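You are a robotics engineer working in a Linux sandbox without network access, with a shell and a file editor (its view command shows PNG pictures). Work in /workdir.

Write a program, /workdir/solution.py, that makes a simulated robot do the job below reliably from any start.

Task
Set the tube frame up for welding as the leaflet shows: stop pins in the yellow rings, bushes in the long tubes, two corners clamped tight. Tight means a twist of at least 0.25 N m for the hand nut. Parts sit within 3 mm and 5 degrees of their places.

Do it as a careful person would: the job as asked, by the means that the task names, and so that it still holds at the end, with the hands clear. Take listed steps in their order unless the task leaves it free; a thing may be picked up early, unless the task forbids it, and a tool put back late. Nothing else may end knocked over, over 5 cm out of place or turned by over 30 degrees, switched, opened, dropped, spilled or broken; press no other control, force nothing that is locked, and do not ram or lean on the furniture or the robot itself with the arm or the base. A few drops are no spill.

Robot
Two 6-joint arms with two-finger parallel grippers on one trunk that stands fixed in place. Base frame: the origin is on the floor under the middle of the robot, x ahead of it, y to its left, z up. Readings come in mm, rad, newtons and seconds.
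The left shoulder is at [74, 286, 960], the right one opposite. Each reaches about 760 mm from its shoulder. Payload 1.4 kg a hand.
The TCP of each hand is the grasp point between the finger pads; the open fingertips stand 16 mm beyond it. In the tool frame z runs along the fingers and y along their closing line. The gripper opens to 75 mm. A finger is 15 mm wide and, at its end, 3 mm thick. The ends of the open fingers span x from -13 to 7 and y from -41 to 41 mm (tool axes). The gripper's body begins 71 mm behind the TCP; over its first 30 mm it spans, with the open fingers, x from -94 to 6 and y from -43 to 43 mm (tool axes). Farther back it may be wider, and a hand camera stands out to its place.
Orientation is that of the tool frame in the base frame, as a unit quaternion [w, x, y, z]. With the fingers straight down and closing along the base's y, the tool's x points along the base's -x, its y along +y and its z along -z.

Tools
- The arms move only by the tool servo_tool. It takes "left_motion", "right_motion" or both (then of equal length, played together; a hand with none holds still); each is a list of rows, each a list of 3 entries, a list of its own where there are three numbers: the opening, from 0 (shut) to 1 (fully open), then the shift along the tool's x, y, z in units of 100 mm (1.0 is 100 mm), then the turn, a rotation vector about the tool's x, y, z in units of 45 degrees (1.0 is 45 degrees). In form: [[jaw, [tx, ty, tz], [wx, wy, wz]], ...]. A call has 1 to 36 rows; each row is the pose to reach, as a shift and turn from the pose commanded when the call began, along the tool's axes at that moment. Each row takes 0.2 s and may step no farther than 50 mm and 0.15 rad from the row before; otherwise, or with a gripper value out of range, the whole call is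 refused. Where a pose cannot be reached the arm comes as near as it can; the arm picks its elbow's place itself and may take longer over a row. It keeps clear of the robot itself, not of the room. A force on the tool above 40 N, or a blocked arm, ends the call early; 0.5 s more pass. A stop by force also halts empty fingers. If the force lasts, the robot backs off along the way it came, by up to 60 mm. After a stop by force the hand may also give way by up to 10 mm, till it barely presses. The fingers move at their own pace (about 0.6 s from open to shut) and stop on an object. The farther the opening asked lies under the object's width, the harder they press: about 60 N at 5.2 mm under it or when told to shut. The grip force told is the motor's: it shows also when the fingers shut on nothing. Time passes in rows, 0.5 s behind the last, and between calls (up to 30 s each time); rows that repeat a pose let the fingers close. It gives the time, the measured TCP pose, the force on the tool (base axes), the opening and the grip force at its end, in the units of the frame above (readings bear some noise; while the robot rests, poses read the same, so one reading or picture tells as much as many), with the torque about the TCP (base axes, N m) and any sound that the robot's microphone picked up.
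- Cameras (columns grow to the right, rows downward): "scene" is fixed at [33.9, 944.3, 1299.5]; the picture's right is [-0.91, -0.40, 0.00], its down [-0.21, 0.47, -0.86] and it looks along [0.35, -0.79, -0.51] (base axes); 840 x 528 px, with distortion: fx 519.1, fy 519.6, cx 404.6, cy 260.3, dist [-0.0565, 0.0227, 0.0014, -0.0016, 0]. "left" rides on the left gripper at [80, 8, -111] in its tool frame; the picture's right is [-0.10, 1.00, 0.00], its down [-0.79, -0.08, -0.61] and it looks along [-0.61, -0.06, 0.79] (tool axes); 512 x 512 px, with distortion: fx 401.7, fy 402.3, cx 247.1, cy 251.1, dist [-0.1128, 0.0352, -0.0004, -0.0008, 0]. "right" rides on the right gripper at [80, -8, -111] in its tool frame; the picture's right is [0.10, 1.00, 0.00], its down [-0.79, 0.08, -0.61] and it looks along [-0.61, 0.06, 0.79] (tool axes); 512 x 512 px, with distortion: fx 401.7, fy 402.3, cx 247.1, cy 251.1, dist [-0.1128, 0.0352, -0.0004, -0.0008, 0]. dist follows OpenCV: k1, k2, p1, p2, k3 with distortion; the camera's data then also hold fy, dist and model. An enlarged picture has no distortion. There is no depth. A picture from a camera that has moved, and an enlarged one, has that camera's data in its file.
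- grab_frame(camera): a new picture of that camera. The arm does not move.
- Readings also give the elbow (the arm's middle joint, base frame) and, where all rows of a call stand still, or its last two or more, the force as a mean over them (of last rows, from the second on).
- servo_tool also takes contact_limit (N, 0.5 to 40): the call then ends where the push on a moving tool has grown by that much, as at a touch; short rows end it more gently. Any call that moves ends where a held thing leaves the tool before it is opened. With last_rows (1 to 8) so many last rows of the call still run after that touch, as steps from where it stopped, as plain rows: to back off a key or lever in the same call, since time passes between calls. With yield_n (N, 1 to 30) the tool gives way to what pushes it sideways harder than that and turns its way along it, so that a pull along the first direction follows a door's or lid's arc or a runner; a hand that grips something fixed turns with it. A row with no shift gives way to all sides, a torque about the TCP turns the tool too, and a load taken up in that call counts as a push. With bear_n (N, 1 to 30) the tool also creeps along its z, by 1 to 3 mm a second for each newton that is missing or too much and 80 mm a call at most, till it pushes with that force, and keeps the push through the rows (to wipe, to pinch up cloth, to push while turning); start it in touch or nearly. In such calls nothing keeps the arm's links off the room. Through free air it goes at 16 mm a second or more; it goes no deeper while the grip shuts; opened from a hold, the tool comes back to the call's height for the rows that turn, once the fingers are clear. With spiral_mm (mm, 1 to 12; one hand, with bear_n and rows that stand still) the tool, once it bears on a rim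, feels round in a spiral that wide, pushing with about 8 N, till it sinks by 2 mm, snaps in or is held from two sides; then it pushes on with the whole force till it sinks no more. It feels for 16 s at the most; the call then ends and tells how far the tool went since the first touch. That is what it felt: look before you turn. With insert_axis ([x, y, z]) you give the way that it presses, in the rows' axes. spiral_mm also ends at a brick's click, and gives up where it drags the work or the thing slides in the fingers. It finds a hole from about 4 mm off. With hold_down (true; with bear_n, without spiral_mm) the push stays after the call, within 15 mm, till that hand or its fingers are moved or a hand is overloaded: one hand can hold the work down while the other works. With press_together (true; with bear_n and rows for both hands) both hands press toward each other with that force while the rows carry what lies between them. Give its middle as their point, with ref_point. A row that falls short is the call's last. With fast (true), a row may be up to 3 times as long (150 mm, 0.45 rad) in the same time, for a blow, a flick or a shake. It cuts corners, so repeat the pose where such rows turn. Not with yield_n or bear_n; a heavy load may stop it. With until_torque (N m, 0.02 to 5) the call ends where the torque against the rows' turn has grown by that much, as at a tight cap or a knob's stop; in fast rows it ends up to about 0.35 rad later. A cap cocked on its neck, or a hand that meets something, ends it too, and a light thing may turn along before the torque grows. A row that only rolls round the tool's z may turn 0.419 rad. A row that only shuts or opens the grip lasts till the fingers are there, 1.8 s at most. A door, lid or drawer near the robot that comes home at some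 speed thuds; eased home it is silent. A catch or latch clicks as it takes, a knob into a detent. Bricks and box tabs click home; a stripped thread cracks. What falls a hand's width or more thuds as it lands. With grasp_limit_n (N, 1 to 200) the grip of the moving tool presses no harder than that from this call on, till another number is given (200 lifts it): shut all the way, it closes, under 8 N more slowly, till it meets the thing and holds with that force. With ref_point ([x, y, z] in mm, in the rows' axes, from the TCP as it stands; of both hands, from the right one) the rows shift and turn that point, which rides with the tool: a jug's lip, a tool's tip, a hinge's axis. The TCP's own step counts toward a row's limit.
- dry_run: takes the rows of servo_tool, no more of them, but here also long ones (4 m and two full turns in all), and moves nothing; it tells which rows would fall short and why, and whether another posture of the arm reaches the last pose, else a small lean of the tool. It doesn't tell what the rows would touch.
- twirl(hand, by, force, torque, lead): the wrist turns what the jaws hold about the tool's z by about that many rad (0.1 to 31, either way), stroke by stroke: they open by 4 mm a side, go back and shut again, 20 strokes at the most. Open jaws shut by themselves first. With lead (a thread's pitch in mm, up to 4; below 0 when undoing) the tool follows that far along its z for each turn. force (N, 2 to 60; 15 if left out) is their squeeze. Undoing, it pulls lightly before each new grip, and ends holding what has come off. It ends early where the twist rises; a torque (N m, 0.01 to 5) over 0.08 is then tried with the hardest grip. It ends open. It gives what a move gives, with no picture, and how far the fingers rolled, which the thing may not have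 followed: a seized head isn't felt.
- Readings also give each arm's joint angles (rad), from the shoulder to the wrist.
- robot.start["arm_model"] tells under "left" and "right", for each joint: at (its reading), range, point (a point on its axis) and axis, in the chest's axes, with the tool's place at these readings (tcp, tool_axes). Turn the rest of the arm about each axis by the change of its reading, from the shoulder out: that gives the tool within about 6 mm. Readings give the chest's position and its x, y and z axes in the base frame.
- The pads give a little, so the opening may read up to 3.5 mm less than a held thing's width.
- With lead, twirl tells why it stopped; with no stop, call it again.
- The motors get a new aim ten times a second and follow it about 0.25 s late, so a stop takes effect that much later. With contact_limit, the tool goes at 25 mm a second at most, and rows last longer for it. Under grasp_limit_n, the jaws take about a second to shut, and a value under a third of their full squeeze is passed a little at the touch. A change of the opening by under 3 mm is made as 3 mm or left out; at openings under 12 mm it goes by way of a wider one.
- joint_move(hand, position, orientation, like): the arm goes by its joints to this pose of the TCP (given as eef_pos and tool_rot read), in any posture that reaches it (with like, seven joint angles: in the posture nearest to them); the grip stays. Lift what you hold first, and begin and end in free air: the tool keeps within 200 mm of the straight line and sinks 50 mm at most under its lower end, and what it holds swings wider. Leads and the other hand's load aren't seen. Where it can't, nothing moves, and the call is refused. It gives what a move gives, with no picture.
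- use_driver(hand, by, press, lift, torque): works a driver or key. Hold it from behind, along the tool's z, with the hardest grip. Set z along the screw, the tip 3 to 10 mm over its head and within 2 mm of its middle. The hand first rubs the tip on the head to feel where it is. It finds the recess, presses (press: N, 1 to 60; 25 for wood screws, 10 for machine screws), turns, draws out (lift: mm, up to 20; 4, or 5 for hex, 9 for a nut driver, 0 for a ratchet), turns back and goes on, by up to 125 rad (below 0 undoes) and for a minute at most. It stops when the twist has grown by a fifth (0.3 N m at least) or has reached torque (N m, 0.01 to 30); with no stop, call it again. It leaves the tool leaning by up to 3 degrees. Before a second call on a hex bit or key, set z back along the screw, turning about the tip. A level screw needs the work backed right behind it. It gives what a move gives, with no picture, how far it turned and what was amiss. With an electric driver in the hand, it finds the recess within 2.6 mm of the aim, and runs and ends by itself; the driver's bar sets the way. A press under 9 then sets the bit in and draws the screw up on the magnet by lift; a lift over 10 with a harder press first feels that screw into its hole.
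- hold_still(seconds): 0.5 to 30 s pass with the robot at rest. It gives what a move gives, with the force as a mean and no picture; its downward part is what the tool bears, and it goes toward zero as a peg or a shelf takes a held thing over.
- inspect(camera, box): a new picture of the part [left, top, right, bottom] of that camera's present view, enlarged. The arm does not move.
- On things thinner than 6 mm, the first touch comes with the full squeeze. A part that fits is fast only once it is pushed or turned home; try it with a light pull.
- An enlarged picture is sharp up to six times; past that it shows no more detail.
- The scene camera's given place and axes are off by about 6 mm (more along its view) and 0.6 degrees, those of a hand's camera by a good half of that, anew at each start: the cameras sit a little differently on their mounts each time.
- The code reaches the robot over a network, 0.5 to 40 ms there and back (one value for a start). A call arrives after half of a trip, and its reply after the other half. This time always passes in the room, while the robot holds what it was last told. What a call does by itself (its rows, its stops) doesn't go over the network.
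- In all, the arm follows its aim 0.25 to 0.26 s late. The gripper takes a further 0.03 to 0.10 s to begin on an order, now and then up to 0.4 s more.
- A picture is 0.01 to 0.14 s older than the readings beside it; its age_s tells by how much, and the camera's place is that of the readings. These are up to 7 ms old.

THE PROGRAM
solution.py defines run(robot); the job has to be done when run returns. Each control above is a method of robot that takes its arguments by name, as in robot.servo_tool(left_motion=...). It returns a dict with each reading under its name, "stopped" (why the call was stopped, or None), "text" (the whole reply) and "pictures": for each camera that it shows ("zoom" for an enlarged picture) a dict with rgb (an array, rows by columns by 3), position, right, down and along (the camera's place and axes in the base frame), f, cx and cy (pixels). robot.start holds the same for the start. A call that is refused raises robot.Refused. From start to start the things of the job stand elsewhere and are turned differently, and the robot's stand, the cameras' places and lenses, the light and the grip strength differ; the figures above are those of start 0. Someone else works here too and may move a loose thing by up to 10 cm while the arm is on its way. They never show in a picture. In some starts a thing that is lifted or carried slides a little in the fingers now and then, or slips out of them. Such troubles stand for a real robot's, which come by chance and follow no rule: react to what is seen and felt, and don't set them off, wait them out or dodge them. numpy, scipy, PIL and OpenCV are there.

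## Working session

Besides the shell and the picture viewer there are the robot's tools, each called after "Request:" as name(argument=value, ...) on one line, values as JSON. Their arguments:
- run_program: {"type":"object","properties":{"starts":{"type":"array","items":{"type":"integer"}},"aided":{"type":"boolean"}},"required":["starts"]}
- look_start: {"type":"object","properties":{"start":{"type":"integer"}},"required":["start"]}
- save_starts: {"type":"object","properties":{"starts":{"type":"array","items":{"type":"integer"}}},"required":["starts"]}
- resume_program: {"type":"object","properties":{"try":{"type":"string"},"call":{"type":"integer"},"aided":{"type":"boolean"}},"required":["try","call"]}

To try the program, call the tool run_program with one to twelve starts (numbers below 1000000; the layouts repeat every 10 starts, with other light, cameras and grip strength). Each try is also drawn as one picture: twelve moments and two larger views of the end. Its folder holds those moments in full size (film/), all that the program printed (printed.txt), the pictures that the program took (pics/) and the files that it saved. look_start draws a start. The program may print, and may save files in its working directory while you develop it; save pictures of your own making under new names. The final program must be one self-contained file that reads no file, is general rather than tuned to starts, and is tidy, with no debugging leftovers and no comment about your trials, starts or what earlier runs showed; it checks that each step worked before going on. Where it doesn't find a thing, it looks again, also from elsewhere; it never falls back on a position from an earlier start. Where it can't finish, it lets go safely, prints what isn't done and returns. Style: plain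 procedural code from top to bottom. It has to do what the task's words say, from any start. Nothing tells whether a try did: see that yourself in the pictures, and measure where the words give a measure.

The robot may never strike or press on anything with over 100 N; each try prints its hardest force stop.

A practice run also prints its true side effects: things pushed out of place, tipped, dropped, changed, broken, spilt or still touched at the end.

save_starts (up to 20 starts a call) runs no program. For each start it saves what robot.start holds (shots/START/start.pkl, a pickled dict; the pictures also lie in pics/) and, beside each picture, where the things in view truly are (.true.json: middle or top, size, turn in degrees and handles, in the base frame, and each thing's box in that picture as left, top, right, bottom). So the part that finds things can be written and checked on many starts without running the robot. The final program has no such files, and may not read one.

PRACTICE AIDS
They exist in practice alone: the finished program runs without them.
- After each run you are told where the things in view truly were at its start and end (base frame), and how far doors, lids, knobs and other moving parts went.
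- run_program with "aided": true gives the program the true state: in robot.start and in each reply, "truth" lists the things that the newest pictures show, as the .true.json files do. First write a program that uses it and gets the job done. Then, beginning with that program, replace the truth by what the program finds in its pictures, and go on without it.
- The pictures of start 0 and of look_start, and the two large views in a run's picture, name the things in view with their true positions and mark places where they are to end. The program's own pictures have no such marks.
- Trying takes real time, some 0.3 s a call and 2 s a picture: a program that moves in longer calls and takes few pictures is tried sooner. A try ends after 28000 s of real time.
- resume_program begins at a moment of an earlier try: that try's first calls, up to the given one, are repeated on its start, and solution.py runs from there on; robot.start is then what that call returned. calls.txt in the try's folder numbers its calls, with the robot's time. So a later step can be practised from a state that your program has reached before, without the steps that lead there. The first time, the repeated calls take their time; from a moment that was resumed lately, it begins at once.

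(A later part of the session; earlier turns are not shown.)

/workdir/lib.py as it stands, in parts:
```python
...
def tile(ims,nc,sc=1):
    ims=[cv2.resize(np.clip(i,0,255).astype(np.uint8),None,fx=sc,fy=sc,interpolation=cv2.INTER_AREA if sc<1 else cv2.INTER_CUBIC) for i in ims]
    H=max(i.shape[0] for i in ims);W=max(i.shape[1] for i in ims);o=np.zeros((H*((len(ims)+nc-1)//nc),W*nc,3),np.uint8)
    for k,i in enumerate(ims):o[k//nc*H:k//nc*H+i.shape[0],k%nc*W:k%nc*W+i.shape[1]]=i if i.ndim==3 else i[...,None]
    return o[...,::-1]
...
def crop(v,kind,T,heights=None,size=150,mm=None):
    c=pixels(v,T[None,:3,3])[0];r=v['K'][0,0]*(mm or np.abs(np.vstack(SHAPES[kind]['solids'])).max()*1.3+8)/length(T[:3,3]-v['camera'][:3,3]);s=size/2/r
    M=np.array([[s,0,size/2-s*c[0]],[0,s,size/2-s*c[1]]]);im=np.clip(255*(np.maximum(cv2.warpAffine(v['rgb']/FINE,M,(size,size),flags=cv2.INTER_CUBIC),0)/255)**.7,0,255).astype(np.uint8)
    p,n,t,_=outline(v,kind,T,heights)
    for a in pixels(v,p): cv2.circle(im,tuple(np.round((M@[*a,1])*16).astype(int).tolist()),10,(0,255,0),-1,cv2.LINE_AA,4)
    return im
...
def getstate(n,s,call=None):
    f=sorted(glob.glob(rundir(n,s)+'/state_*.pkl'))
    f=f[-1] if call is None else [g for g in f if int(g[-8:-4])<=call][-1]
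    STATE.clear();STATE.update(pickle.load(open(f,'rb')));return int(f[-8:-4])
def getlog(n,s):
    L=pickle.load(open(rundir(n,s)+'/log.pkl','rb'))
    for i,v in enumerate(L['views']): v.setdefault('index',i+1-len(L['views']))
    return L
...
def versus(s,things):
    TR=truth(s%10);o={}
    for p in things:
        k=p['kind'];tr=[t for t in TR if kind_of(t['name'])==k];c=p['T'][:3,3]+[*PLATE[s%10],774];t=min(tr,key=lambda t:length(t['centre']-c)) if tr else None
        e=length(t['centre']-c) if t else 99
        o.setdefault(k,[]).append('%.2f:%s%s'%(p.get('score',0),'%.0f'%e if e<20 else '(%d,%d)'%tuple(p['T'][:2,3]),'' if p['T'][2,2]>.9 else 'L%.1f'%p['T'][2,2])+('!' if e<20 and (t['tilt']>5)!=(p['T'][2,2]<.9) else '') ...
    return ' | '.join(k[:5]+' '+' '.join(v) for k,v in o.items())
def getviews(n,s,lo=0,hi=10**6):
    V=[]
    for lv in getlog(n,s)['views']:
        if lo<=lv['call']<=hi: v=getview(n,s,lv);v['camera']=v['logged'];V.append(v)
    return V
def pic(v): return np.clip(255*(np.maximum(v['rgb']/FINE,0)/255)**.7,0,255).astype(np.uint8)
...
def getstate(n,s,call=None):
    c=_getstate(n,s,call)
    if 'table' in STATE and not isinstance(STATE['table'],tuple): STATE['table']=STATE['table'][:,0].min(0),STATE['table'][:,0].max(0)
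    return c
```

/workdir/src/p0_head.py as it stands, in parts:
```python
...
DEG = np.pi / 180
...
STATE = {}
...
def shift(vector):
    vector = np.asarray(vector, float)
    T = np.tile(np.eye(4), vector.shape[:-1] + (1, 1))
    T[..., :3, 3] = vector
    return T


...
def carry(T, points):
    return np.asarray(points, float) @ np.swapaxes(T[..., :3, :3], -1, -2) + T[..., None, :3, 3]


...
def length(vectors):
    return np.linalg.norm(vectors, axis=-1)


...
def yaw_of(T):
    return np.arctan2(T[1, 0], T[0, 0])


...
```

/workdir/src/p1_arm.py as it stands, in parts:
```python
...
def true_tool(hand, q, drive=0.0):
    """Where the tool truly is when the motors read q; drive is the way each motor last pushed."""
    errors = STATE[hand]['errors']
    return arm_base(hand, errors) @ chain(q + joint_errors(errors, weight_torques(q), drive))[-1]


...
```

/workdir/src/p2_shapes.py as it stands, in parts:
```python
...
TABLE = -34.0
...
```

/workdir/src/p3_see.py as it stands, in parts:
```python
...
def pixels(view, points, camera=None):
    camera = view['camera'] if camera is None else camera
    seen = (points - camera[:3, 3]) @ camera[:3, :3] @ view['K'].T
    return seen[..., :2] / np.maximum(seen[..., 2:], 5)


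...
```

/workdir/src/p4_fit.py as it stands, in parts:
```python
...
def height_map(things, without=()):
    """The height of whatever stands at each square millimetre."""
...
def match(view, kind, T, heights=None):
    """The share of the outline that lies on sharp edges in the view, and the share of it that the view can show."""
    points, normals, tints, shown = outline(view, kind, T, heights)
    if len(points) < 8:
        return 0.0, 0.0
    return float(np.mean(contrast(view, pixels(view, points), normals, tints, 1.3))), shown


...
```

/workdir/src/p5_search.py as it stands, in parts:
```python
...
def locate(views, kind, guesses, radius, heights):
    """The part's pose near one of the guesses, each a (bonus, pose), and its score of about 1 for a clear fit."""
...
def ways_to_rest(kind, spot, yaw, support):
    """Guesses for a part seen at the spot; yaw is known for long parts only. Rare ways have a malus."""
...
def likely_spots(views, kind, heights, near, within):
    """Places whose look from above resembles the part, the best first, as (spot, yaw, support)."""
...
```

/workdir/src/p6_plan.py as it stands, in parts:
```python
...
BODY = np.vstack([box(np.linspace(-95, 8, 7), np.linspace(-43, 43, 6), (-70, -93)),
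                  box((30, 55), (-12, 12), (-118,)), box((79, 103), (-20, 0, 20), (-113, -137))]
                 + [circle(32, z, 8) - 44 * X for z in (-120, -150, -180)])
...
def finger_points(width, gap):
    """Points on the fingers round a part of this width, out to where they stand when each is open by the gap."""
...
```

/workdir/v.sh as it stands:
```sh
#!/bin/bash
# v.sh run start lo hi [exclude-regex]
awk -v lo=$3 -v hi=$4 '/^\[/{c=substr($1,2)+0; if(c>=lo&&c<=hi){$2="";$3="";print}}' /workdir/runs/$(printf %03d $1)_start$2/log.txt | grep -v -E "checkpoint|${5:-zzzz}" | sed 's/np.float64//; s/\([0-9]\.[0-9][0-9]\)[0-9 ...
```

```bash
cd /workdir; cat > t64.py <<'E'
from lib import *
n,s=22,59
getstate(n,s,200)
b=[t for t in STATE['things'] if t['kind']=='bush' and t['T'][0,3]>140][0]
print(b['T'][:3,3])
for v in getviews(n,s,100,515):
    sc,sh=match(v,'bush',b['T'],height_map([],[]))
    if sh>0.3:
        sc2,T=locate([v],'bush',[(0,b['T'])],9,height_map([]))
        print(v['call'],v['hand'],round(sc,2),round(sc2,2),round(sh,2),round(length(v['camera'][:3,3]-b['T'][:3,3])))
L=getlog(n,s)
prev={}
for m in L['moves']:
    if m['call']>515: break
    h=m['hand']
    q=np.vstack([m['before'][None],m['commands']])
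    q=np.concatenate([np.linspace(a,b_,5) for a,b_ in zip(q,q[1:])])
    tools=true_tool(h,q)
    pts=np.vstack([BODY,finger_points(max(m['width'],0),0)])
    P=carry(tools,pts)
    d=np.hypot(length(P[...,:2]-b['T'][:2,3]).clip(12)-12,(P[...,2]-4).clip(0))
    if d.min()<30: print('close',m['call'],h,m['held'],round(d.min(),1),P.reshape(-1,3)[d.argmin()],pts[d.argmin()%len(pts)])
E
python3 t64.py
```

```text
[ 149.96 -127.79  -15.  ]
107 right 0.98 0.87 0.58 352
128 right 0.94 0.8 0.42 396
131 right 0.71 0.83 0.57 492
148 right 0.99 0.88 0.66 277
181 right 0.57 0.56 0.76 529
190 right 0.95 0.87 0.61 230
199 right 0.47 0.82 0.58 226
201 right 0.0 -0.0 0.65 564
255 left -0.14 -0.06 0.76 444
271 left -0.08 -0.04 0.56 445
275 right 0.0 0.04 0.86 239
284 right 0.01 0.01 0.49 318
294 right -0.0 0.02 0.33 317
308 left 0.03 0.23 0.44 356
382 left 0.01 0.06 0.75 454
417 left -0.01 0.01 1.0 470
458 left -0.02 0.01 0.39 340
473 left -0.05 0.05 0.52 319
486 right 0.04 0.21 0.56 415
496 right 0.01 0.21 0.52 405
507 right 0.02 0.21 0.54 412
509 right 0.04 0.05 0.6 174
514 right 0.03 0.11 0.73 344
close 196 right pin 27.8 [ 114.14 -113.33   11.94] [ -9.57 -14.59  12.  ]
close 197 right None 25.5 [ 113.02 -121.59    6.04] [ -5.  -22.8  16. ]
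close 198 right None 25.5 [ 113.02 -121.59    6.04] [ -5.  -22.8  16. ]
close 508 right None 25.7 [ 156.8  -140.42   29.58] [  7.   -17.85  16.  ]
close 510 right None 26.6 [ 158.74 -145.03   29.58] [  7.   -22.85  16.  ]
close 511 right None 26.6 [ 158.74 -145.03   29.58] [  7.   -22.85  16.  ]
```

```bash
cd /workdir; ./v.sh 22 59 175 215 'zzz' 170; cat > t65.py <<'E'
from lib import *
n,s=22,59
getstate(n,s,200)
V=getviews(n,s,185,215)
print([v['call'] for v in V])
cv2.imwrite('/tmp/m.png',tile([pic(v) for v in V],3,0.8))
E
python3 t65.py
```

```text
[175 pushed [ 0.37 -0.09 -0.36 0.52 0.12 0.02] [-0.03 0.47 0.61 -1.31 -0.53 0.03]
[178 settled [ 0. -0.34 -0.65 0.39 0. 0. ] [-0.01 -0.03 -0.01 0.01 0. -0. ]
[179 sight [-0.02 -0.11 0.04 0.03 0.08 -0.06]
[179 PUT pin 0.97 [ 0. -0. -0.] [ 0.26 0.52 -0.59]
[179 MOVE pin [ 66.28 -510.37 -13.5 ] [ 100. -100.] right 2.1 [37/0>38/0 gaps [8, 8]]
[181 seen pin 0.94 [-0. -0. 0.] [-0.28 -1.88 -0.19]
[182 trim [-0.09 1.98 0. 0. ] [-0.2 0.67 0.14 -0.37 -0.49 -0.56]
[183 trim [-0.93 1.39 0. -0. ] [-0.14 0.5 0.48 -0.32 -0.44 -0.15]
[184 trim [ 1.83 -0.21 2.33 -0. ] [-0.12 0.44 -0.23 0.59 -0.46 -0.06]
[185 trim [ 1.32 -0.89 0.67 -0. ] [-0.09 0.48 -0.62 0.51 -0.23 -0.07]
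[186 trim [-0.15 -0.13 0. -0. ] [-0.09 0.47 -0.5 -0.02 -0.25 -0.05]
[187 closed 22.6 [ 1.46 -0.91 -0.61 0.29 -0.05 -0.68]
[190 sight [ 0.92 -0.89 0.09 0.04 0.08 0.03]
[190 grip 0.95 0.99 [ 0.42 -0.01 -0.49 -0.18]
[192 settled [ 0. 0.54 0. -0.44 0.49 0.3 ] [ 0.04 0. -0.01 0.05 0.08 0.09]
[192 trim [ 5.91 1.48 -0.27 -0. ] [ 0.09 0.74 -0.39 -1.16 0.57 0.35]
[193 trim [ 3.67 0.13 0. -0. ] [ 0.03 0.62 -0.83 -1. 0.63 0.39]
[194 trim [0.25 0.32 0. 0. ] [ 0.02 0.31 -0.29 -1.17 0.29 0.09]
[195 dip [2.06 0.87 7.46] [ 0.34 -0.8 -6.39 0.6 0.24 0.2 ] [ 0.07 0.3 0.11 -1.06 0.25 -0.13]
[196 pushed [-0.02 -0.48 -0.38 0.6 0.28 0.16] [ 0.03 0.59 0.07 -1.25 0.24 -0.15]
[199 PUT pin 0.99 [ 0. -0. -0.] [ 1.88 -0.67 0.2 ]
[199 MOVE pin [ -8.96 -508.3 -13.5 ] [-50. 150.] right 3.6 [49/0>50/0 gaps [8, 8]]
[201 seen pin 1.01 [ 0. -0. 0.] [-0.34 -0.5 -0.13]
[202 trim [-0.76 0.43 0. 0. ] [-0.1 0.76 -0.66 0.38 0.37 -0.66]
[203 trim [ 1.26 0.29 0. -0. ] [-0.02 1.12 -0.55 0.15 0.24 -0.03]
[204 closed 22.9 [-0.13 0.96 0.09 0.08 -0.2 -0.41]
[207 settled [ 0. 0.09 0. -0.68 0.86 0.05] [-0. 0.01 0.01 -0. -0. 0. ]
[208 sight [ 0.36 0.49 0.73 -0.07 0.01 -0.01]
[208 grip 0.97 0.98 [-0.57 0.08 1.28 0.04]
[210 settled [ 0. 0. 0.77 -1.35 0.47 0. ] [-0.08 -0.01 0.01 -0.04 0. 0.01]
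[210 trim [4.46 1.18 0. 0. ] [-0.13 0.19 0.49 -1.63 0.56 -0.1 ]
[211 trim [2.89 2.22 0. 0. ] [-0.13 0.1 0.51 -2.02 0.51 -0.13]
[212 trim [ 0.9 -0.73 0. 0. ] [-0.13 0.09 0.28 -1.22 0.63 -0.12]
[213 trim [0.86 0.22 0. 0. ] [-0.12 0.07 0.07 -1.23 0.78 -0.09]
[214 trim [0.28 0.67 0. 0. ] [-0.07 0.08 0.08 -1.34 0.91 -0.08]
[215 trim [-0.84 0.41 0. 0. ] [-0.04 0.1 -0.32 -0.74 0.82 0.02]
[190, 199, 201, 208]
```

View /tmp/m.png

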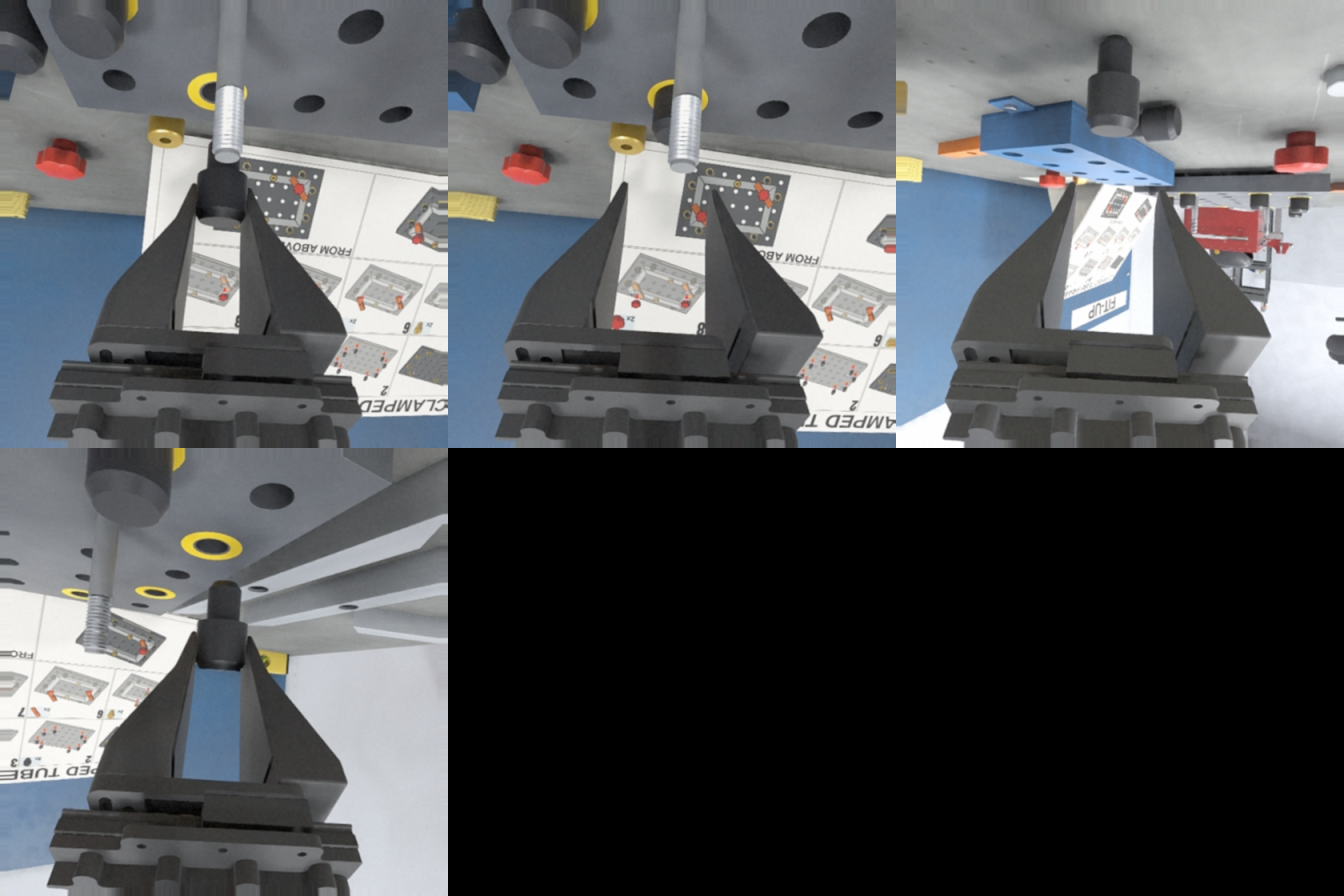

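```bash
cd /workdir; ./v.sh 22 52 0 670 'trim|settled|sight|dip|pushed|grip|closed|shove' 190 | head -70
```

```text
[32 right 7 0.36 [-0. 0.65 -0.25 3.28 0.15 1.46] [0.75 2.84 4.7 ]
[51 left 10 0.23 [ 0. 0.36 0.67 2.35 -1.13 -0.46] [-0.38 -0.58 2.05]
[143 MOVE pin [ -65.55 -268.9 -13.5 ] [ -50. -150.] right 0.2 [9/0>9/0 gaps [8, 8]]
[147 seen pin 0.78 [ 0. -0. 0.] [-1.14 0.4 -1.28]
[164 MISS 0 [-2.54 0.53] -0.08 news [ 0.74 0.5 -0.5 ]
[175 PUT pin 0.88 [ 0. -0. -0.] [ 0.3 0.16 -0.66]
[175 MOVE pin [-189.28 -267.11 -13.5 ] [-100. -100.] right 0.2 [9/0>9/0 gaps [8, 8]]
[177 seen pin 0.78 [0. 0. 0.] [-0.75 -1.42 -0.62]
[191 PUT pin 0.91 [ 0. -0. 0.] [ 1.16 0.26 -1.16]
[191 MOVE pin [ -40.03 -369.57 -13.5 ] [ 50. -150.] right 0.9 [19/0>20/0 gaps [8, 8]]
[193 seen pin 0.87 [ 0. -0. 0.] [ 0.69 -0.99 -0.74]
[209 PUT pin 0.81 [ 0. -0. -0.] [ 2.16 0.71 -0.64]
[209 MOVE pin [ -89.45 -354.65 -13.5 ] [-100. 100.] right 1.4 [29/0>29/0 gaps [8, 8]]
[211 seen pin 0.91 [ 0. -0. 0.] [ 0.5 1.54 -0.96]
[235 PUT pin 0.97 [ 0. -0. -0.] [ 0.77 1.02 -0.9 ]
[235 MOVE pin [ -47.72 -438.39 -13.5 ] [ 100. -100.] right 2.1 [37/0>38/0 gaps [8, 8]]
[237 seen pin 0.98 [-0. 0. 0.] [-2.05 -2.02 -1.62]
[258 PUT pin 1.05 [ 0. -0. 0.] [ 2.03 0.25 -0.6 ]
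[258 MOVE pin [ 171.83 -373.28 -13.5 ] [-50. 150.] right 3.5 [50/0>50/0 gaps [8, 8]]
[260 seen pin 0.96 [-0. 0. -0.] [ 0.21 -0.62 -0.29]
[277 PUT pin 0.91 [0. 0. 0.] [ 1.33 0.38 -0.16]
[277 DRAG pin [ 250.95 -452.5 -22. ] [-0.18 -0.98 0. ] right 24.19 18.93 8 [-112.76 -41.04 0. ] [330. 65. 75.]
[280 seen pin 0.87 [ 0. -1.26 -0. ] [ 3.94 -3.35 -1.62]
[282 touch [-0.22 -0.17 1.23 0.09 -1.36 -0.09] [-0.18 1.16 -1.39 0.93 -0.28 -0.34]
[284 drawn [ 2.38 -3.09 3.02] [-0.36 1.79 -1.41 2.55 0.13 -0.5 ]
[294 GONE bush [ 7.94 -416.55 -15. ]
[294 REVIEWED 3 {'pin': 0, 'bush': 0} [('pin', (0.82), array([ -1., -474., 25.]), array([0., 0., 1.]))]
[294 DRAGGED [ -1.17 -474.15 24.5 0. 0. 0. 1. ] [ 138.19 -493.55 -22. -10.65 -0.18 -0.98 0. ]
[294 MOVE pin [ -1.17 -474.15 24.5 ] [-100. -50.] right 3.3 [9/0>9/0 gaps [8, 8]]
[296 seen pin 0.29 [-0. -0. -0.] [-6.19 -3.54 -2.73]
[296 MISHAP a pin is not where it should be
[315 REVIEWED 8 {'pin': 1} [('pin', (0.88), array([ 154., -490., -22.]), array([-0.18, -0.98, -0. ]))]
[315 DRAG pin [ 153.63 -490.48 -22. ] [-0.18 -0.98 -0. ] right 6.17 4.9 24 [-64.01 -11.29 0. ] [340. 40. 75.]
[318 seen pin 0.82 [ 0. -0.9 -0. ] [ 0.59 -1.87 -2.51]
[322 touch [-0.41 -0.55 1.89 0.13 -0.88 -0.23] [-0.14 1.41 -0.81 0.16 -0.57 -0.25]
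[323 drawn [-5.42 -1.44 -4.43] [-0.34 -0.12 1.12 2.07 0.47 -0.75]
[348 REVIEWED 10 {'pin': 1} [('pin', (0.67), array([ 104., -501., -22.]), array([-0.21, -0.98, -0. ]))]
[348 DRAGGED [ 103.67 -501.04 -22. -12.25 -0.21 -0.98 -0. ] [ 89.62 -501.77 -22. -10.09 -0.18 -0.98 -0. ]
[348 DRAG pin [ 103.67 -501.04 -22. ] [-0.21 -0.98 -0. ] right 3.36 2.17 24 [-24.62 4.34 0. ] [350. 25. -90.]
[350 seen pin 0.78 [-0. 0.19 0. ] [ 1.69 -0.43 -1.58]
[352 touch [-0.36 0.39 0.79 -0.19 0.01 -0.11] [-0.09 1.07 -0.22 -0.25 -0.19 -0.24]
[353 drawn [-4.41 -0.85 -0.53] [-0.18 -0.42 0.99 1.9 -0.67 0.31]
[376 REVIEWED 8 {'pin': 1} [('pin', (0.8), array([ 88., -498., -22.]), array([-0.17, -0.98, -0. ]))]
[376 DRAGGED [ 87.67 -498.41 -22. -10.02 -0.17 -0.98 -0. ] [ 79.04 -496.7 -22. -12.25 -0.21 -0.98 -0. ]
[376 MOVE pin [ 87.67 -498.41 -22. ] [-175. -125.] right 7.9 [-9/-9>0/0 gaps [8, 8]]
[379 seen pin 0.7 [-0. 0.9 -0. ] [ 1.54 0.12 -1.18]
[393 PUT pin 0.84 [-0. -0.67 0. ] [-2.96 2.75 -0.96]
[393 MOVE pin [-177.96 -122.25 -22. ] [ 50. 150.] left 3.4 [-39/0>50/0 gaps [5, 8]]
[397 seen pin 0.89 [-0. 0.1 -0. ] [ 0.33 -0.73 -0.41]
[422 PUT pin 0.98 [ 0. -0. -0.] [ 1.73 -0.33 0.08]
[422 SEARCH pin []
[448 MOVE pin [-57.9 150.77 23.5 ] [100. 100.] left 2.4 [29/0>30/0 gaps [8, 8]]
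[452 seen pin 0.13 [-0. -0. 0.] [ 1.3 5.91 -2.6 ]
[452 MISHAP a pin is not where it should be
[492 REVIEWED 17 {'pin': 0} [('pin', (0.63), array([-57., 148., 24.]), array([-0., -0., 1.]))]
[492 MOVE pin [-56.83 148.17 23.5 ] [100. 100.] left 1.6 [34/0>35/0 gaps [8, 8]]
[497 seen pin 0.08 [-0. -0. 0.] [ 3.06 0.88 -0.48]
[497 MISHAP a pin is not where it should be
[508 REVIEWED 3 {'pin': 0} [('pin', (0.84), array([-54., 147., 24.]), array([0., 0., 1.]))]
[508 MOVE pin [-53.96 146.7 23.5 ] [100. 100.] left 2.2 [29/0>30/0 gaps [8, 8]]
[510 seen pin 0.33 [-0. 0. -0.] [10.58 3.15 1.18]
[510 MISHAP a pin is not where it should be
[551 REVIEWED 17 {'pin': 1} [('pin', (0.8), array([ 50., 150., 2.]), array([0., 0., 1.]))]
[551 SEARCH pin []
[622 MOVE pin [ -21.03 -189.57 -13.5 ] [-100. -150.] right 7.3 [30/0>29/0 gaps [3, 8]]
[624 seen pin 0.79 [ 0. -0. -0.] [ 0.55 -2.23 0.79]
[648 PUT pin 0.82 [-0. -0. 0.] [ 0.11 0.24 -0.28]
[648 MOVE pin [-100. -150. 1.5] [100. 100.] left 2.9 [41/0>41/0 gaps [8, 8]]
[651 seen pin 0.88 [-0. -0. -0.] [ 1.02 -0.16 -0.03]
[669 PUT pin 1.03 [ 0. -0. -0.] [ 2.34 0.58 -0.36]
```

```bash
cd /workdir; cat > t66.py <<'E'
from lib import *
n,s=22,52
getstate(n,s,143)
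print(versus(s,[t for t in STATE['things'] if t['kind']!='leaflet']))
V=getviews(n,s,0,143)
print(len(V),[v['call'] for v in V])
T=shift([-21,-190,-13.5])
H=height_map(STATE['things'])
ims=[]
for v in V:
    sc,sh=match(v,'pin',T,H)
    if sh>0.3:
        sc2,T2=locate([v],'pin',[(0,T)],9,H)
        print(v['call'],v['hand'],round(sc,2),round(sc2,2),round(sh,2),round(length(v['camera'][:3,3]-T[:3,3])))
        ims.append(crop(v,'pin',T2,H,200,50))
print(locate(V,'pin',ways_to_rest('pin',T[:3,3],0,TABLE),21,H))
sp=likely_spots(V,'pin',H,np.zeros(3),np.inf)
print([(i,p[0][:2],p[2]) for i,p in enumerate(sp) if length(p[0][:2]-T[:2,3])<35],len(sp))
cv2.imwrite('/tmp/m.png',tile(ims,6))
b=np.array([7.9,-416.6])
L=getlog(n,s)
for m in L['moves']:
    if not 277<m['call']<295: continue
    h=m['hand']
    q=np.vstack([m['before'][None],m['commands']])
    q=np.concatenate([np.linspace(a,b_,5) for a,b_ in zip(q,q[1:])])
    tools=true_tool(h,q)
    pts=np.vstack([BODY,finger_points(max(m['width'],0),0)])
    P=carry(tools,pts)
    d=np.hypot(length(P[...,:2]-b).clip(12)-12,(P[...,2]-4).clip(0))
    if d.min()<40: print('close',m['call'],h,m['held'],round(d.min(),1),P.reshape(-1,3)[d.argmin()],pts[d.argmin()%len(pts)])
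T=shift([7.9,-416.6,-15])
for v in getviews(n,s,143,320):
    sc,sh=match(v,'bush',T,height_map([],[]))
    if sh>0.3: print(v['call'],v['hand'],round(locate([v],'bush',[(0,T)],9,height_map([]))[0],2),round(sh,2),round(length(v['camera'][:3,3]-T[:3,3])))
E
python3 t66.py
```

```text
rack 0.93:(95,-338) | long  0.99:1 0.99:1 | short 0.87:1 1.04:1 | bar 0.97:1 0.97:(-156,-417) | nut 0.97:(-177,-344) 0.97:(-194,-28) | bush 0.97:1 0.94:1 | washe 1.03:1 0.88:(262,-404) | pin 0.89:1 0.86:1 0.85:2 0.83:2L0.0 0.89:1 0.89:1 0.88:2
58 [4, 6, 8, 11, 13, 15, 17, 20, 22, 24, 27, 30, 32, 36, 39, 41, 43, 45, 48, 51, 54, 56, 59, 61, 63, 65, 67, 69, 71, 73, 76, 78, 80, 82, 85, 87, 89, 91, 94, 96, 100, 102, 104, 106, 110, 112, 115, 118, 120, 122, 124, 126, 129, 132, 135, 139, 141, 143]
32 right 0.75 0.67 0.73 396
43 left 0.25 0.54 0.56 524
45 left -0.06 0.69 0.65 432
73 left 0.62 0.58 0.84 436
78 right 0.62 0.69 1.0 420
87 right 0.65 0.59 0.89 328
89 right 0.75 0.69 0.84 230
104 right 0.72 0.71 1.0 204
106 right 0.67 0.64 1.0 193
120 right 0.72 0.73 1.0 203
122 right 0.67 0.62 1.0 193
126 right 0.62 0.58 0.89 328
(np.float64(0.6995915330593216), array([[   1.  ,   -0.  ,   -0.  ,  -20.99],
       [   0.  ,    1.  ,   -0.  , -190.44],
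       [   0.  ,    0.  ,    1.  ,  -13.5 ],
       [   0.  ,    0.  ,    0.  ,    1.  ]]))
[(1, array([   6., -189.]), np.float32(-34.0)), (2, array([ -18., -189.]), np.float32(-34.0)), (7, array([ -39., -189.]), np.float32(-34.0)), (128, array([ -30., -177.]), np.float32(0.0))] 134
193 right 0.11 0.34 153
237 right 0.03 1.0 158
294 right 0.02 1.0 289
296 right 0.1 1.0 232
300 right 0.0 0.99 226
305 right 0.09 1.0 264
309 right 0.01 0.39 197
311 right 0.13 1.0 310
```

View /tmp/m.png

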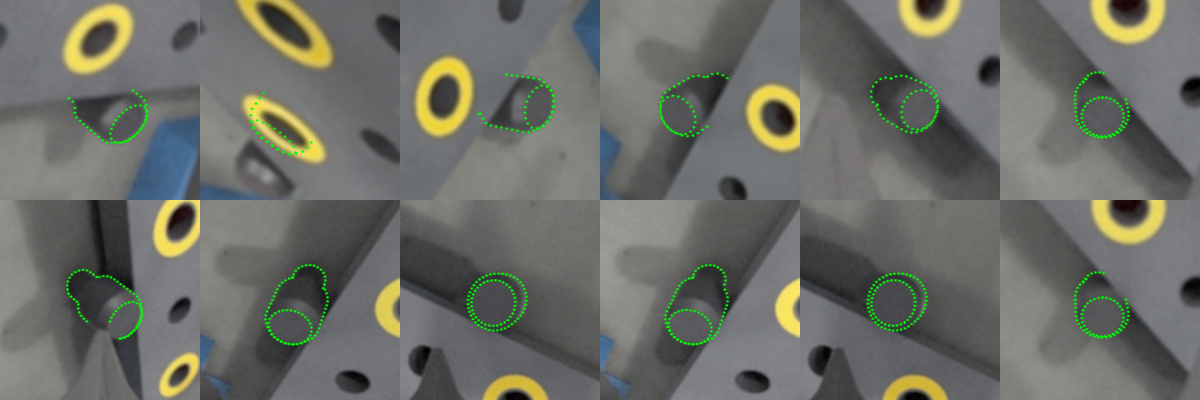

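```bash
cd /workdir; for r in "20 40" "19 30" "22 50"; do echo == $r; ./v.sh $r 0 2000 'trim|settled|sight|dip|pushed|grip|closed|shove' 190 | grep -E "long|Error|SEARCH" | head -12; done; cat t59.py; cat t58.py
```

```text
== 20 40
== 19 30
== 22 50
[442 MOVE long tube [107.34 256.32 -21.5 ] [-75.3 0. ] left 0.7 [20/0>20/0 gaps [8, 8]]
[446 seen long tube 1.09 [-0. -0. 0.02] [-0.23 -0.01 -0.23]
[470 PUT long tube 1.09 [-0. 0. -0.18] [ 6.43 -3.21 0.24]
[470 SEARCH long tube [array([ -3.34, 193.11, -21.5 ])]
[503 SEARCH long tube [array([ -3.14, 193.02, -21.5 ])]
from lib import *
cases=[(42,840,'pin',(252,-454)),(42,1276,'washer',(263,-405)),(43,797,'pin',(194,-95))]
ims=[]
for s,c,k,p in cases:
    getstate(20,s,c);STATE['setbacks']=0
    t=min([t for t in STATE['things'] if t['kind']==k],key=lambda t:length(t['T'][:2,3]-p))
    H=height_map(STATE['things'])
    im=cv2.applyColorMap(np.uint8(np.clip((H+34)*3,0,255)),cv2.COLORMAP_JET)[...,::-1].copy()
    cv2.polylines(im,[np.int32(STATE['table'][:,0]-CORNER)],True,(255,255,255),1)
    cv2.circle(im,tuple(np.int32(t['T'][:2,3]-CORNER).tolist()),22,(255,0,255),1)
    for h in SIDE:
        b=arm_base(h,STATE[h]['errors'])[:2,3]
        for r in (690,760): cv2.circle(im,tuple(np.int32(b-CORNER).tolist()),r,(255,255,0),1)
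    ims.append(im[200:1000,250:850].transpose(1,0,2)[::-1,::-1])
    maps=surroundings([t])
    print(s,k,t['T'][:3,3],t['T'][:3,2])
    for way,touch,ends in pushes(t,maps):
        print('  ',int(round(np.degrees(np.arctan2(way[1],way[0])))),{a:round(b,1) for a,b in ends.items()})
cv2.imwrite('/tmp/m.png',tile(ims,3,0.8))
from lib import *
def describe(m):
    f = lambda T: '%d/%d' % (np.degrees(np.arccos(np.clip(-(T @ m['grasp'])[2, 2],-1,1))) * -np.sign((T @ m['grasp'])[2, 0] + 1e-6), np.degrees(np.arcsin((T @ m['grasp'])[2, 1])))
    return '%s %.1f take %.1f [%s>%s gaps %s]' % (m['hand'], m['cost'], m['take'],f(m['taken']), f(m['left']), m['gaps'])
cases=[(41,271,'pin',(16,-329)),(42,840,'pin',(252,-454)),(42,1276,'washer',(263,-405)),(43,797,'pin',(194,-95)),(45,1082,'bush',(62,-201)),(46,274,'pin',(218,-358)),(46,547,'bar',(182,-181)),(47,505,'bar',(334,-338)),(48,918,'washer',(303,-297)),(49,374,'pin',(-105,-284)),(49,793,'nut',(248,-228))]
s,c,k,p=cases[int(sys.argv[1])]
getstate(20,s,c);STATE['setbacks']=0
t=min([t for t in STATE['things'] if t['kind']==k],key=lambda t:length(t['T'][:2,3]-p))
out='%d %s %s\n'%(s,k,t['T'][:3,3].round())
for it in range(4):
    t0=time.process_time()
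    m=plan_move(t,open_goals(k),True)
    out+='   move %s (%.0fs)\n'%(m and describe(m),time.process_time()-t0)
    if m and m['take']<4.5: break
    t0=time.process_time()
    d=plan_drag(t)
    if not d: out+='   no drag\n';break
    out+='   drag %s cost %.1f ease %.1f depth %.0f way %s touch %s angles %s endlean %.0f (%.0fs)\n'%(d['hand'],d['cost'],d['ease'],d['depth'],d['way'][:2].round(),(d['touch']-t['T'][:3,3]).round(),d['angles'],np.degrees(np.arccos(-d['stroke'][-1,2,2]*.99999)),time.process_time()-t0)
    t['T']=drawn(t['T'],d['touch'],d['way'])[-1]
print(out,end='')
```

```bash
cd /workdir; cat > t67.py <<'E'
from lib import *
getstate(22,50,442)
for t in STATE['things']:
    if 'tube' in t['kind'] or t['kind']=='leaflet': print(t['kind'],t['T'][:3,3],yaw_of(t['T'])/DEG)
H=height_map(STATE['things'])
im=cv2.applyColorMap(np.uint8(np.clip((H+34)*3,0,255)),cv2.COLORMAP_JET)[...,::-1].copy()
im=im[750:1400,200:850].transpose(1,0,2)[::-1,::-1]
V=getviews(22,50,470,503)
T=shift([-3,193,-21])
V=sorted(V,key=lambda v:length(pixels(v,T[None,:3,3])[0]-[280,200])+length(v['camera'][:3,3]-T[:3,3]))
cv2.imwrite('/tmp/m.png',tile([im,pic(V[0]),pic(V[1])],3,0.75))
print(STATE['table'])
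E
python3 t67.py
```

```text
leaflet [160.  -9. -28.] 2.0000000000000004
long tube [107.34 256.32 -21.5 ] -175.31072138279737
long tube [ -3.34 193.11 -21.5 ] 179.70539977298878
short tube [-102.41  466.2   -21.5 ] 165.64019235618485
short tube [ 95.18 344.07 -21.5 ] 169.13847093080525
(array([-175.93, -554.73]), array([261.84, 466.2 ]))
```

View /tmp/m.png

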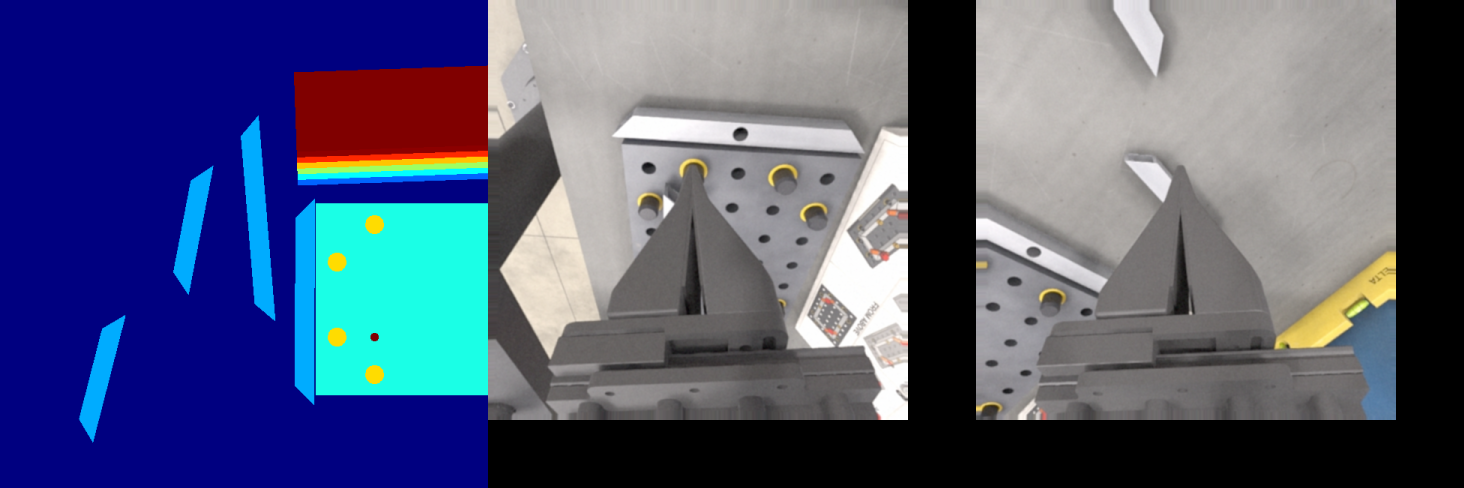

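```bash
cd /workdir; ./v.sh 22 58 640 1000 'sight|dip|pushed|grip|closed|shove' 190 | awk '/DRAG /{p=1} p{print} /DRAGGED/{p=0}' | head -70; for s in 51 53 54 55 56 57; do ./v.sh 22 $s 0 2000 'zzz' 190 | grep -E "DRAG" | head -20; done
```

```text
[670 DRAG washer [ 302.11 -295.53 -29.5 ] [-0. -0. 1.] right 5.45 1.96 2.5 [-88.63 -15.63 0. ] [ 20. 60. -90.]
[672 seen washer 1.06 [-0. 0. 0.] [ 1.83 -0.73 -0.95]
[674 settled [ 0. 0.37 0. -0.66 0. 0.13] [ 0. 0.04 -0.04 -0.07 -0.01 0.05]
[674 trim [-0.67 1.32 0. 0. ] [-0.25 1.11 -0.5 -0.77 0.14 0.46]
[675 touch [-1.73 -0.25 2.81 0.68 0.55 -0.16] [-0.23 1.11 -0.35 -0.63 0.15 0.42]
[677 drawn [3.23 0.8 7.25] [ 0.06 -0.72 0.27 1.08 0.06 0.06]
[687 REVIEWED 3 {'washer': 0} [('washer', (0.92), array([ 302., -294., -30.]), array([-0., 0., 1.]))]
[687 DRAGGED [ 301.62 -294.11 -29.5 -0. -0. 0. 1. ] [ 213.48 -311.16 -29.5 -0. -0. -0. 1. ]
[687 DRAG washer [ 301.62 -294.11 -29.5 ] [-0. 0. 1.] right 5.57 2.01 2.5 [-84.57 -30.78 0. ] [ 30. 55. -90.]
[689 seen washer 1.04 [ 0. -0. 0.] [ 1.05 -2.75 -1.23]
[691 settled [ 0. 0.32 -0.64 0. 0.05 0.02] [-0.03 0.06 -0.03 0.01 -0.01 0.03]
[691 trim [0.46 0.17 0. 0. ] [-0.19 1.07 -1.19 0.11 0.31 0.34]
[692 touch [-0.26 0.07 1.27 -0.22 0.84 -0.02] [-0.22 1.14 -1.08 0.29 0.03 0.33]
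[694 drawn [3.49 0.71 7.4 ] [-0.05 -0.67 -0.2 1.53 0.57 0. ]
[704 REVIEWED 3 {'washer': 0} [('washer', (0.95), array([ 299., -297., -30.]), array([-0., -0., 1.]))]
[704 DRAGGED [ 299.28 -296.77 -29.5 -0. -0. -0. 1. ] [ 217.05 -324.89 -29.5 -0. -0. 0. 1. ]
[704 DRAG washer [ 299.28 -296.77 -29.5 ] [-0. -0. 1.] right 5.61 1.95 2.5 [-84.57 -30.78 0. ] [ 20. 60. -90.]
[706 settled [-0.02 0. 0. -0.67 0. -0.07] [-0. 0.1 -0.08 -0.04 -0. 0. ]
[707 seen washer 1.05 [-0. 0. 0.] [ 0.39 -0.76 -0.83]
[708 trim [0.16 1.86 0. 0. ] [-0.25 0.83 -0.73 -0.16 0.05 0.38]
[709 trim [0.05 2.24 0. 0. ] [-0.1 0.84 -0.73 -0.17 -0.1 0.21]
[710 trim [-0.33 -0.64 0. -0. ] [-0.19 0.84 -0.56 -0.18 -0.62 0.17]
[711 touch [ 0.85 0.51 0.88 -0.14 -0.51 0.17] [-0.2 1.11 -1.09 0.09 -0.61 0.19]
[713 drawn [ 3.94 -1.02 8.01] [-0.29 -0.74 -0.23 1.74 0.26 0.02]
[722 REVIEWED 3 {'washer': 0} [('washer', (0.91), array([ 297., -296., -30.]), array([-0., -0., 1.]))]
[722 DRAGGED [ 296.67 -296.01 -29.5 0. -0. -0. 1. ] [ 214.71 -327.56 -29.5 -0. -0. -0. 1. ]
[722 DRAG washer [ 296.67 -296.01 -29.5 ] [-0. -0. 1.] right 5.6 1.9 2.5 [-88.63 -15.63 0. ] [ 30. 55. -90.]
[724 settled [ 0. 0. 0. -0.57 0. 0. ] [ 0.02 0. -0.06 0.05 0. 0.08]
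[725 seen washer 1.03 [ 0. -0. 0.] [ 1.4 -1.45 -0.89]
[726 trim [-1.23 -2.4 0. 0. ] [-0.1 0.84 -0.1 -0.52 0.01 0.44]
[727 trim [-1.6 0.61 0. 0. ] [-0.09 0.81 -0.21 0.23 -0.19 0.2 ]
[728 trim [-1.63 1.21 0. 0. ] [-0.05 0.81 -0.2 0.36 -0.48 0.12]
[729 trim [-1.36 0.6 0. 0. ] [-0.04 0.82 -0.19 0.39 -0.56 0.21]
[730 touch [ 0.37 -0.32 2.78 -0.1 0.73 -0.11] [-0.04 1.23 -0.23 -0.69 -0.36 0.23]
[731 drawn [2.71 2.14 7.46] [ 0.18 -0.54 -0.26 1.96 0.37 -0.11]
[741 settled [ 0.14 0.08 -0.24 0.18 0.53 0. ] [-0.01 0.08 -0.12 0.02 0.01 -0. ]
[742 REVIEWED 3 {'washer': 0} [('washer', (0.97), array([ 295., -298., -30.]), array([ 0., -0., 1.]))]
[742 DRAGGED [ 294.6 -297.84 -29.5 -0. 0. -0. 1. ] [ 208.04 -311.64 -29.5 0. -0. -0. 1. ]
[742 DRAG washer [ 294.6 -297.84 -29.5 ] [ 0. -0. 1.] right 5.17 1.96 8 [-77.94 -45. 0. ] [ 30. 60. -90.]
[744 seen washer 0.0 [ 0. -0. 0.] [-8.92 -7.22 -1. ]
[746 settled [ 0. 0.66 -1.07 0. 0. 0.07] [-0. -0. -0.01 -0. 0. 0. ]
[746 trim [0.17 2.85 0. 0. ] [-0.23 1.29 -1.6 0.18 0.19 0.42]
[747 trim [-2.5 3.96 -3.53 0. ] [-0.06 1.1 -0.74 0.17 -0.17 0.29]
[748 trim [-0.73 -1.51 -0.74 -0. ] [-0.19 0.88 -0.09 0.07 -0.45 0.2 ]
[749 trim [ 1.15 1.74 0. -0. ] [-0.08 0.98 -1.26 0.48 -0.07 0.19]
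[750 trim [-1.18 -2.11 -1.85 -0. ] [-0.17 0.71 -0.05 -0.28 -0.13 0.16]
[751 trim [-0.8 1.64 -1.06 -0. ] [-0.04 0.89 -0.96 0.54 0.22 0.21]
[752 trim [ 0.03 0.22 0. -0. ] [-0.05 0.66 -0.19 -0.07 -0.16 0.19]
[753 touch [-0.38 -0.74 3.85 0.43 -0.75 0.3 ] [-0.07 1.27 -0.99 -0.4 -0.18 0.18]
[755 drawn [-3.4 -3.37 -3.12] [-0.37 -0.08 -0.18 2.72 0.55 0.41]
[759 settled [ 0. -0.11 0.59 -0.71 0. 0.02] [ 0. 0.03 -0.01 0.01 -0.02 -0.02]
[765 REVIEWED 3 {'washer': 0} [('washer', (0.93), array([ 229., -335., -30.]), array([0., 0., 1.]))]
[765 DRAGGED [ 228.76 -334.81 -29.5 0. 0. 0. 1. ] [ 216.65 -342.84 -29.5 -0. 0. -0. 1. ]
[302 DRAG pin [ 16.69 -330.42 -22. ] [-0.93 -0.37 -0. ] right 2.78 0.71 8 [-8.55 23.49 0. ] [290. 0. -90.]
[318 DRAGGED [ 5.91 -304.64 -22. -71.43 -0.95 -0.32 0. ] [ 8.14 -306.93 -22. -68.48 -0.93 -0.37 -0. ]
[295 DRAG pin [194.84 -95.22 -22. ] [ 0.67 0.75 -0. ] left 23.85 21.75 24 [ 4.34 -24.62 0. ] [300. 50. 45.]
[313 DRAGGED [ 202.02 -120.48 -22. 124.2 0.83 0.56 0. ] [ 199.18 -119.84 -22. 138.21 0.67 0.75 -0. ]
[313 DRAG pin [ 202.02 -120.48 -22. ] [0.83 0.56 0. ] right 20.16 17.27 8 [-8.55 23.49 0. ] [10. 45. 75.]
[357 DRAGGED [194.76 -94.51 -22. 117.09 0.89 0.46 -0. ] [193.47 -96.99 -22. 124.2 0.83 0.56 0. ]
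[357 DRAG pin [194.76 -94.51 -22. ] [ 0.89 0.46 -0. ] left 18.26 16.51 24 [ -0. -25. 0.] [310. 50. 45.]
[375 DRAGGED [ 191.24 -108.6 -22. 104.36 0.97 0.25 0. ] [ 194.76 -119.51 -22. 117.09 0.89 0.46 -0. ]
[375 DRAG pin [ 191.24 -108.6 -22. ] [0.97 0.25 0. ] left 9.14 4.06 8 [-20.84 118.18 0. ] [320. 50. 60.]
[416 DRAGGED [195.49 -28.64 -22. 24.74 0.42 -0.91 -0. ] [170.4 9.57 -22. 104.36 0.97 0.25 0. ]
[416 DRAG pin [195.49 -28.64 -22. ] [ 0.42 -0.91 -0. ] left 44.76 41.41 8 [-20.84 118.18 0. ] [340. 50. 60.]
[431 DRAGGED [205.3 8.88 -22. -4.46 -0.08 -1. 0. ] [174.65 89.54 -22. 24.74 0.42 -0.91 -0. ]
[431 DRAG pin [205.3 8.88 -22. ] [-0.08 -1. 0. ] left 27.51 24.47 24 [ 0. 120. 0.] [ 0. 40. -60.]
[446 DRAGGED [214.51 115.65 -22. -16.79 -0.29 -0.96 -0. ] [205.3 128.88 -22. -4.46 -0.08 -1. 0. ]
[508 DRAG bush [ 61.6 -200.96 -23. ] [0.19 0.96 0.19] right 10.96 10.72 24 [-45. 0. 0.] [ 0. 15. 0.]
[525 DRAGGED [ 32.02 -205.51 -23. -166.89 -0.22 0.96 0.19] [ 16.6 -200.96 -23. 168.83 0.19 0.96 0.19]
[593 DRAG bar [ 182.52 -180.63 -27. ] [-0. 0. 1.] right 6.12 5.12 14 [-45. 0. 0.] [ 0. 40. 90.]
[613 DRAGGED [ 161.2 -177.77 -27. 59.31 -0. -0. 1. ] [ 162.51 -177.78 -27. 62.63 0. 0. 1. ]
[581 DRAG bar [ 334.37 -338.8 -27. ] [-0. 0. 1.] right 10.47 8.7 8 [-61.08 22.23 0. ] [340. 55. -90.]
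[601 DRAGGED [ 298.4 -322.14 -27. 41.81 0. 0. 1. ] [ 306.77 -328.22 -27. 29.6 0. 0. 1. ]
[601 DRAG bar [ 298.4 -322.14 -27. ] [0. 0. 1.] right 5.75 4.17 14 [ 28.93 -34.47 0. ] [ 0. 55. 60.]
[618 DRAGGED [ 310.7 -332.63 -27. 6.71 0. 0. 1. ] [ 311.11 -337.25 -27. 6.04 0. 0. 1. ]
```

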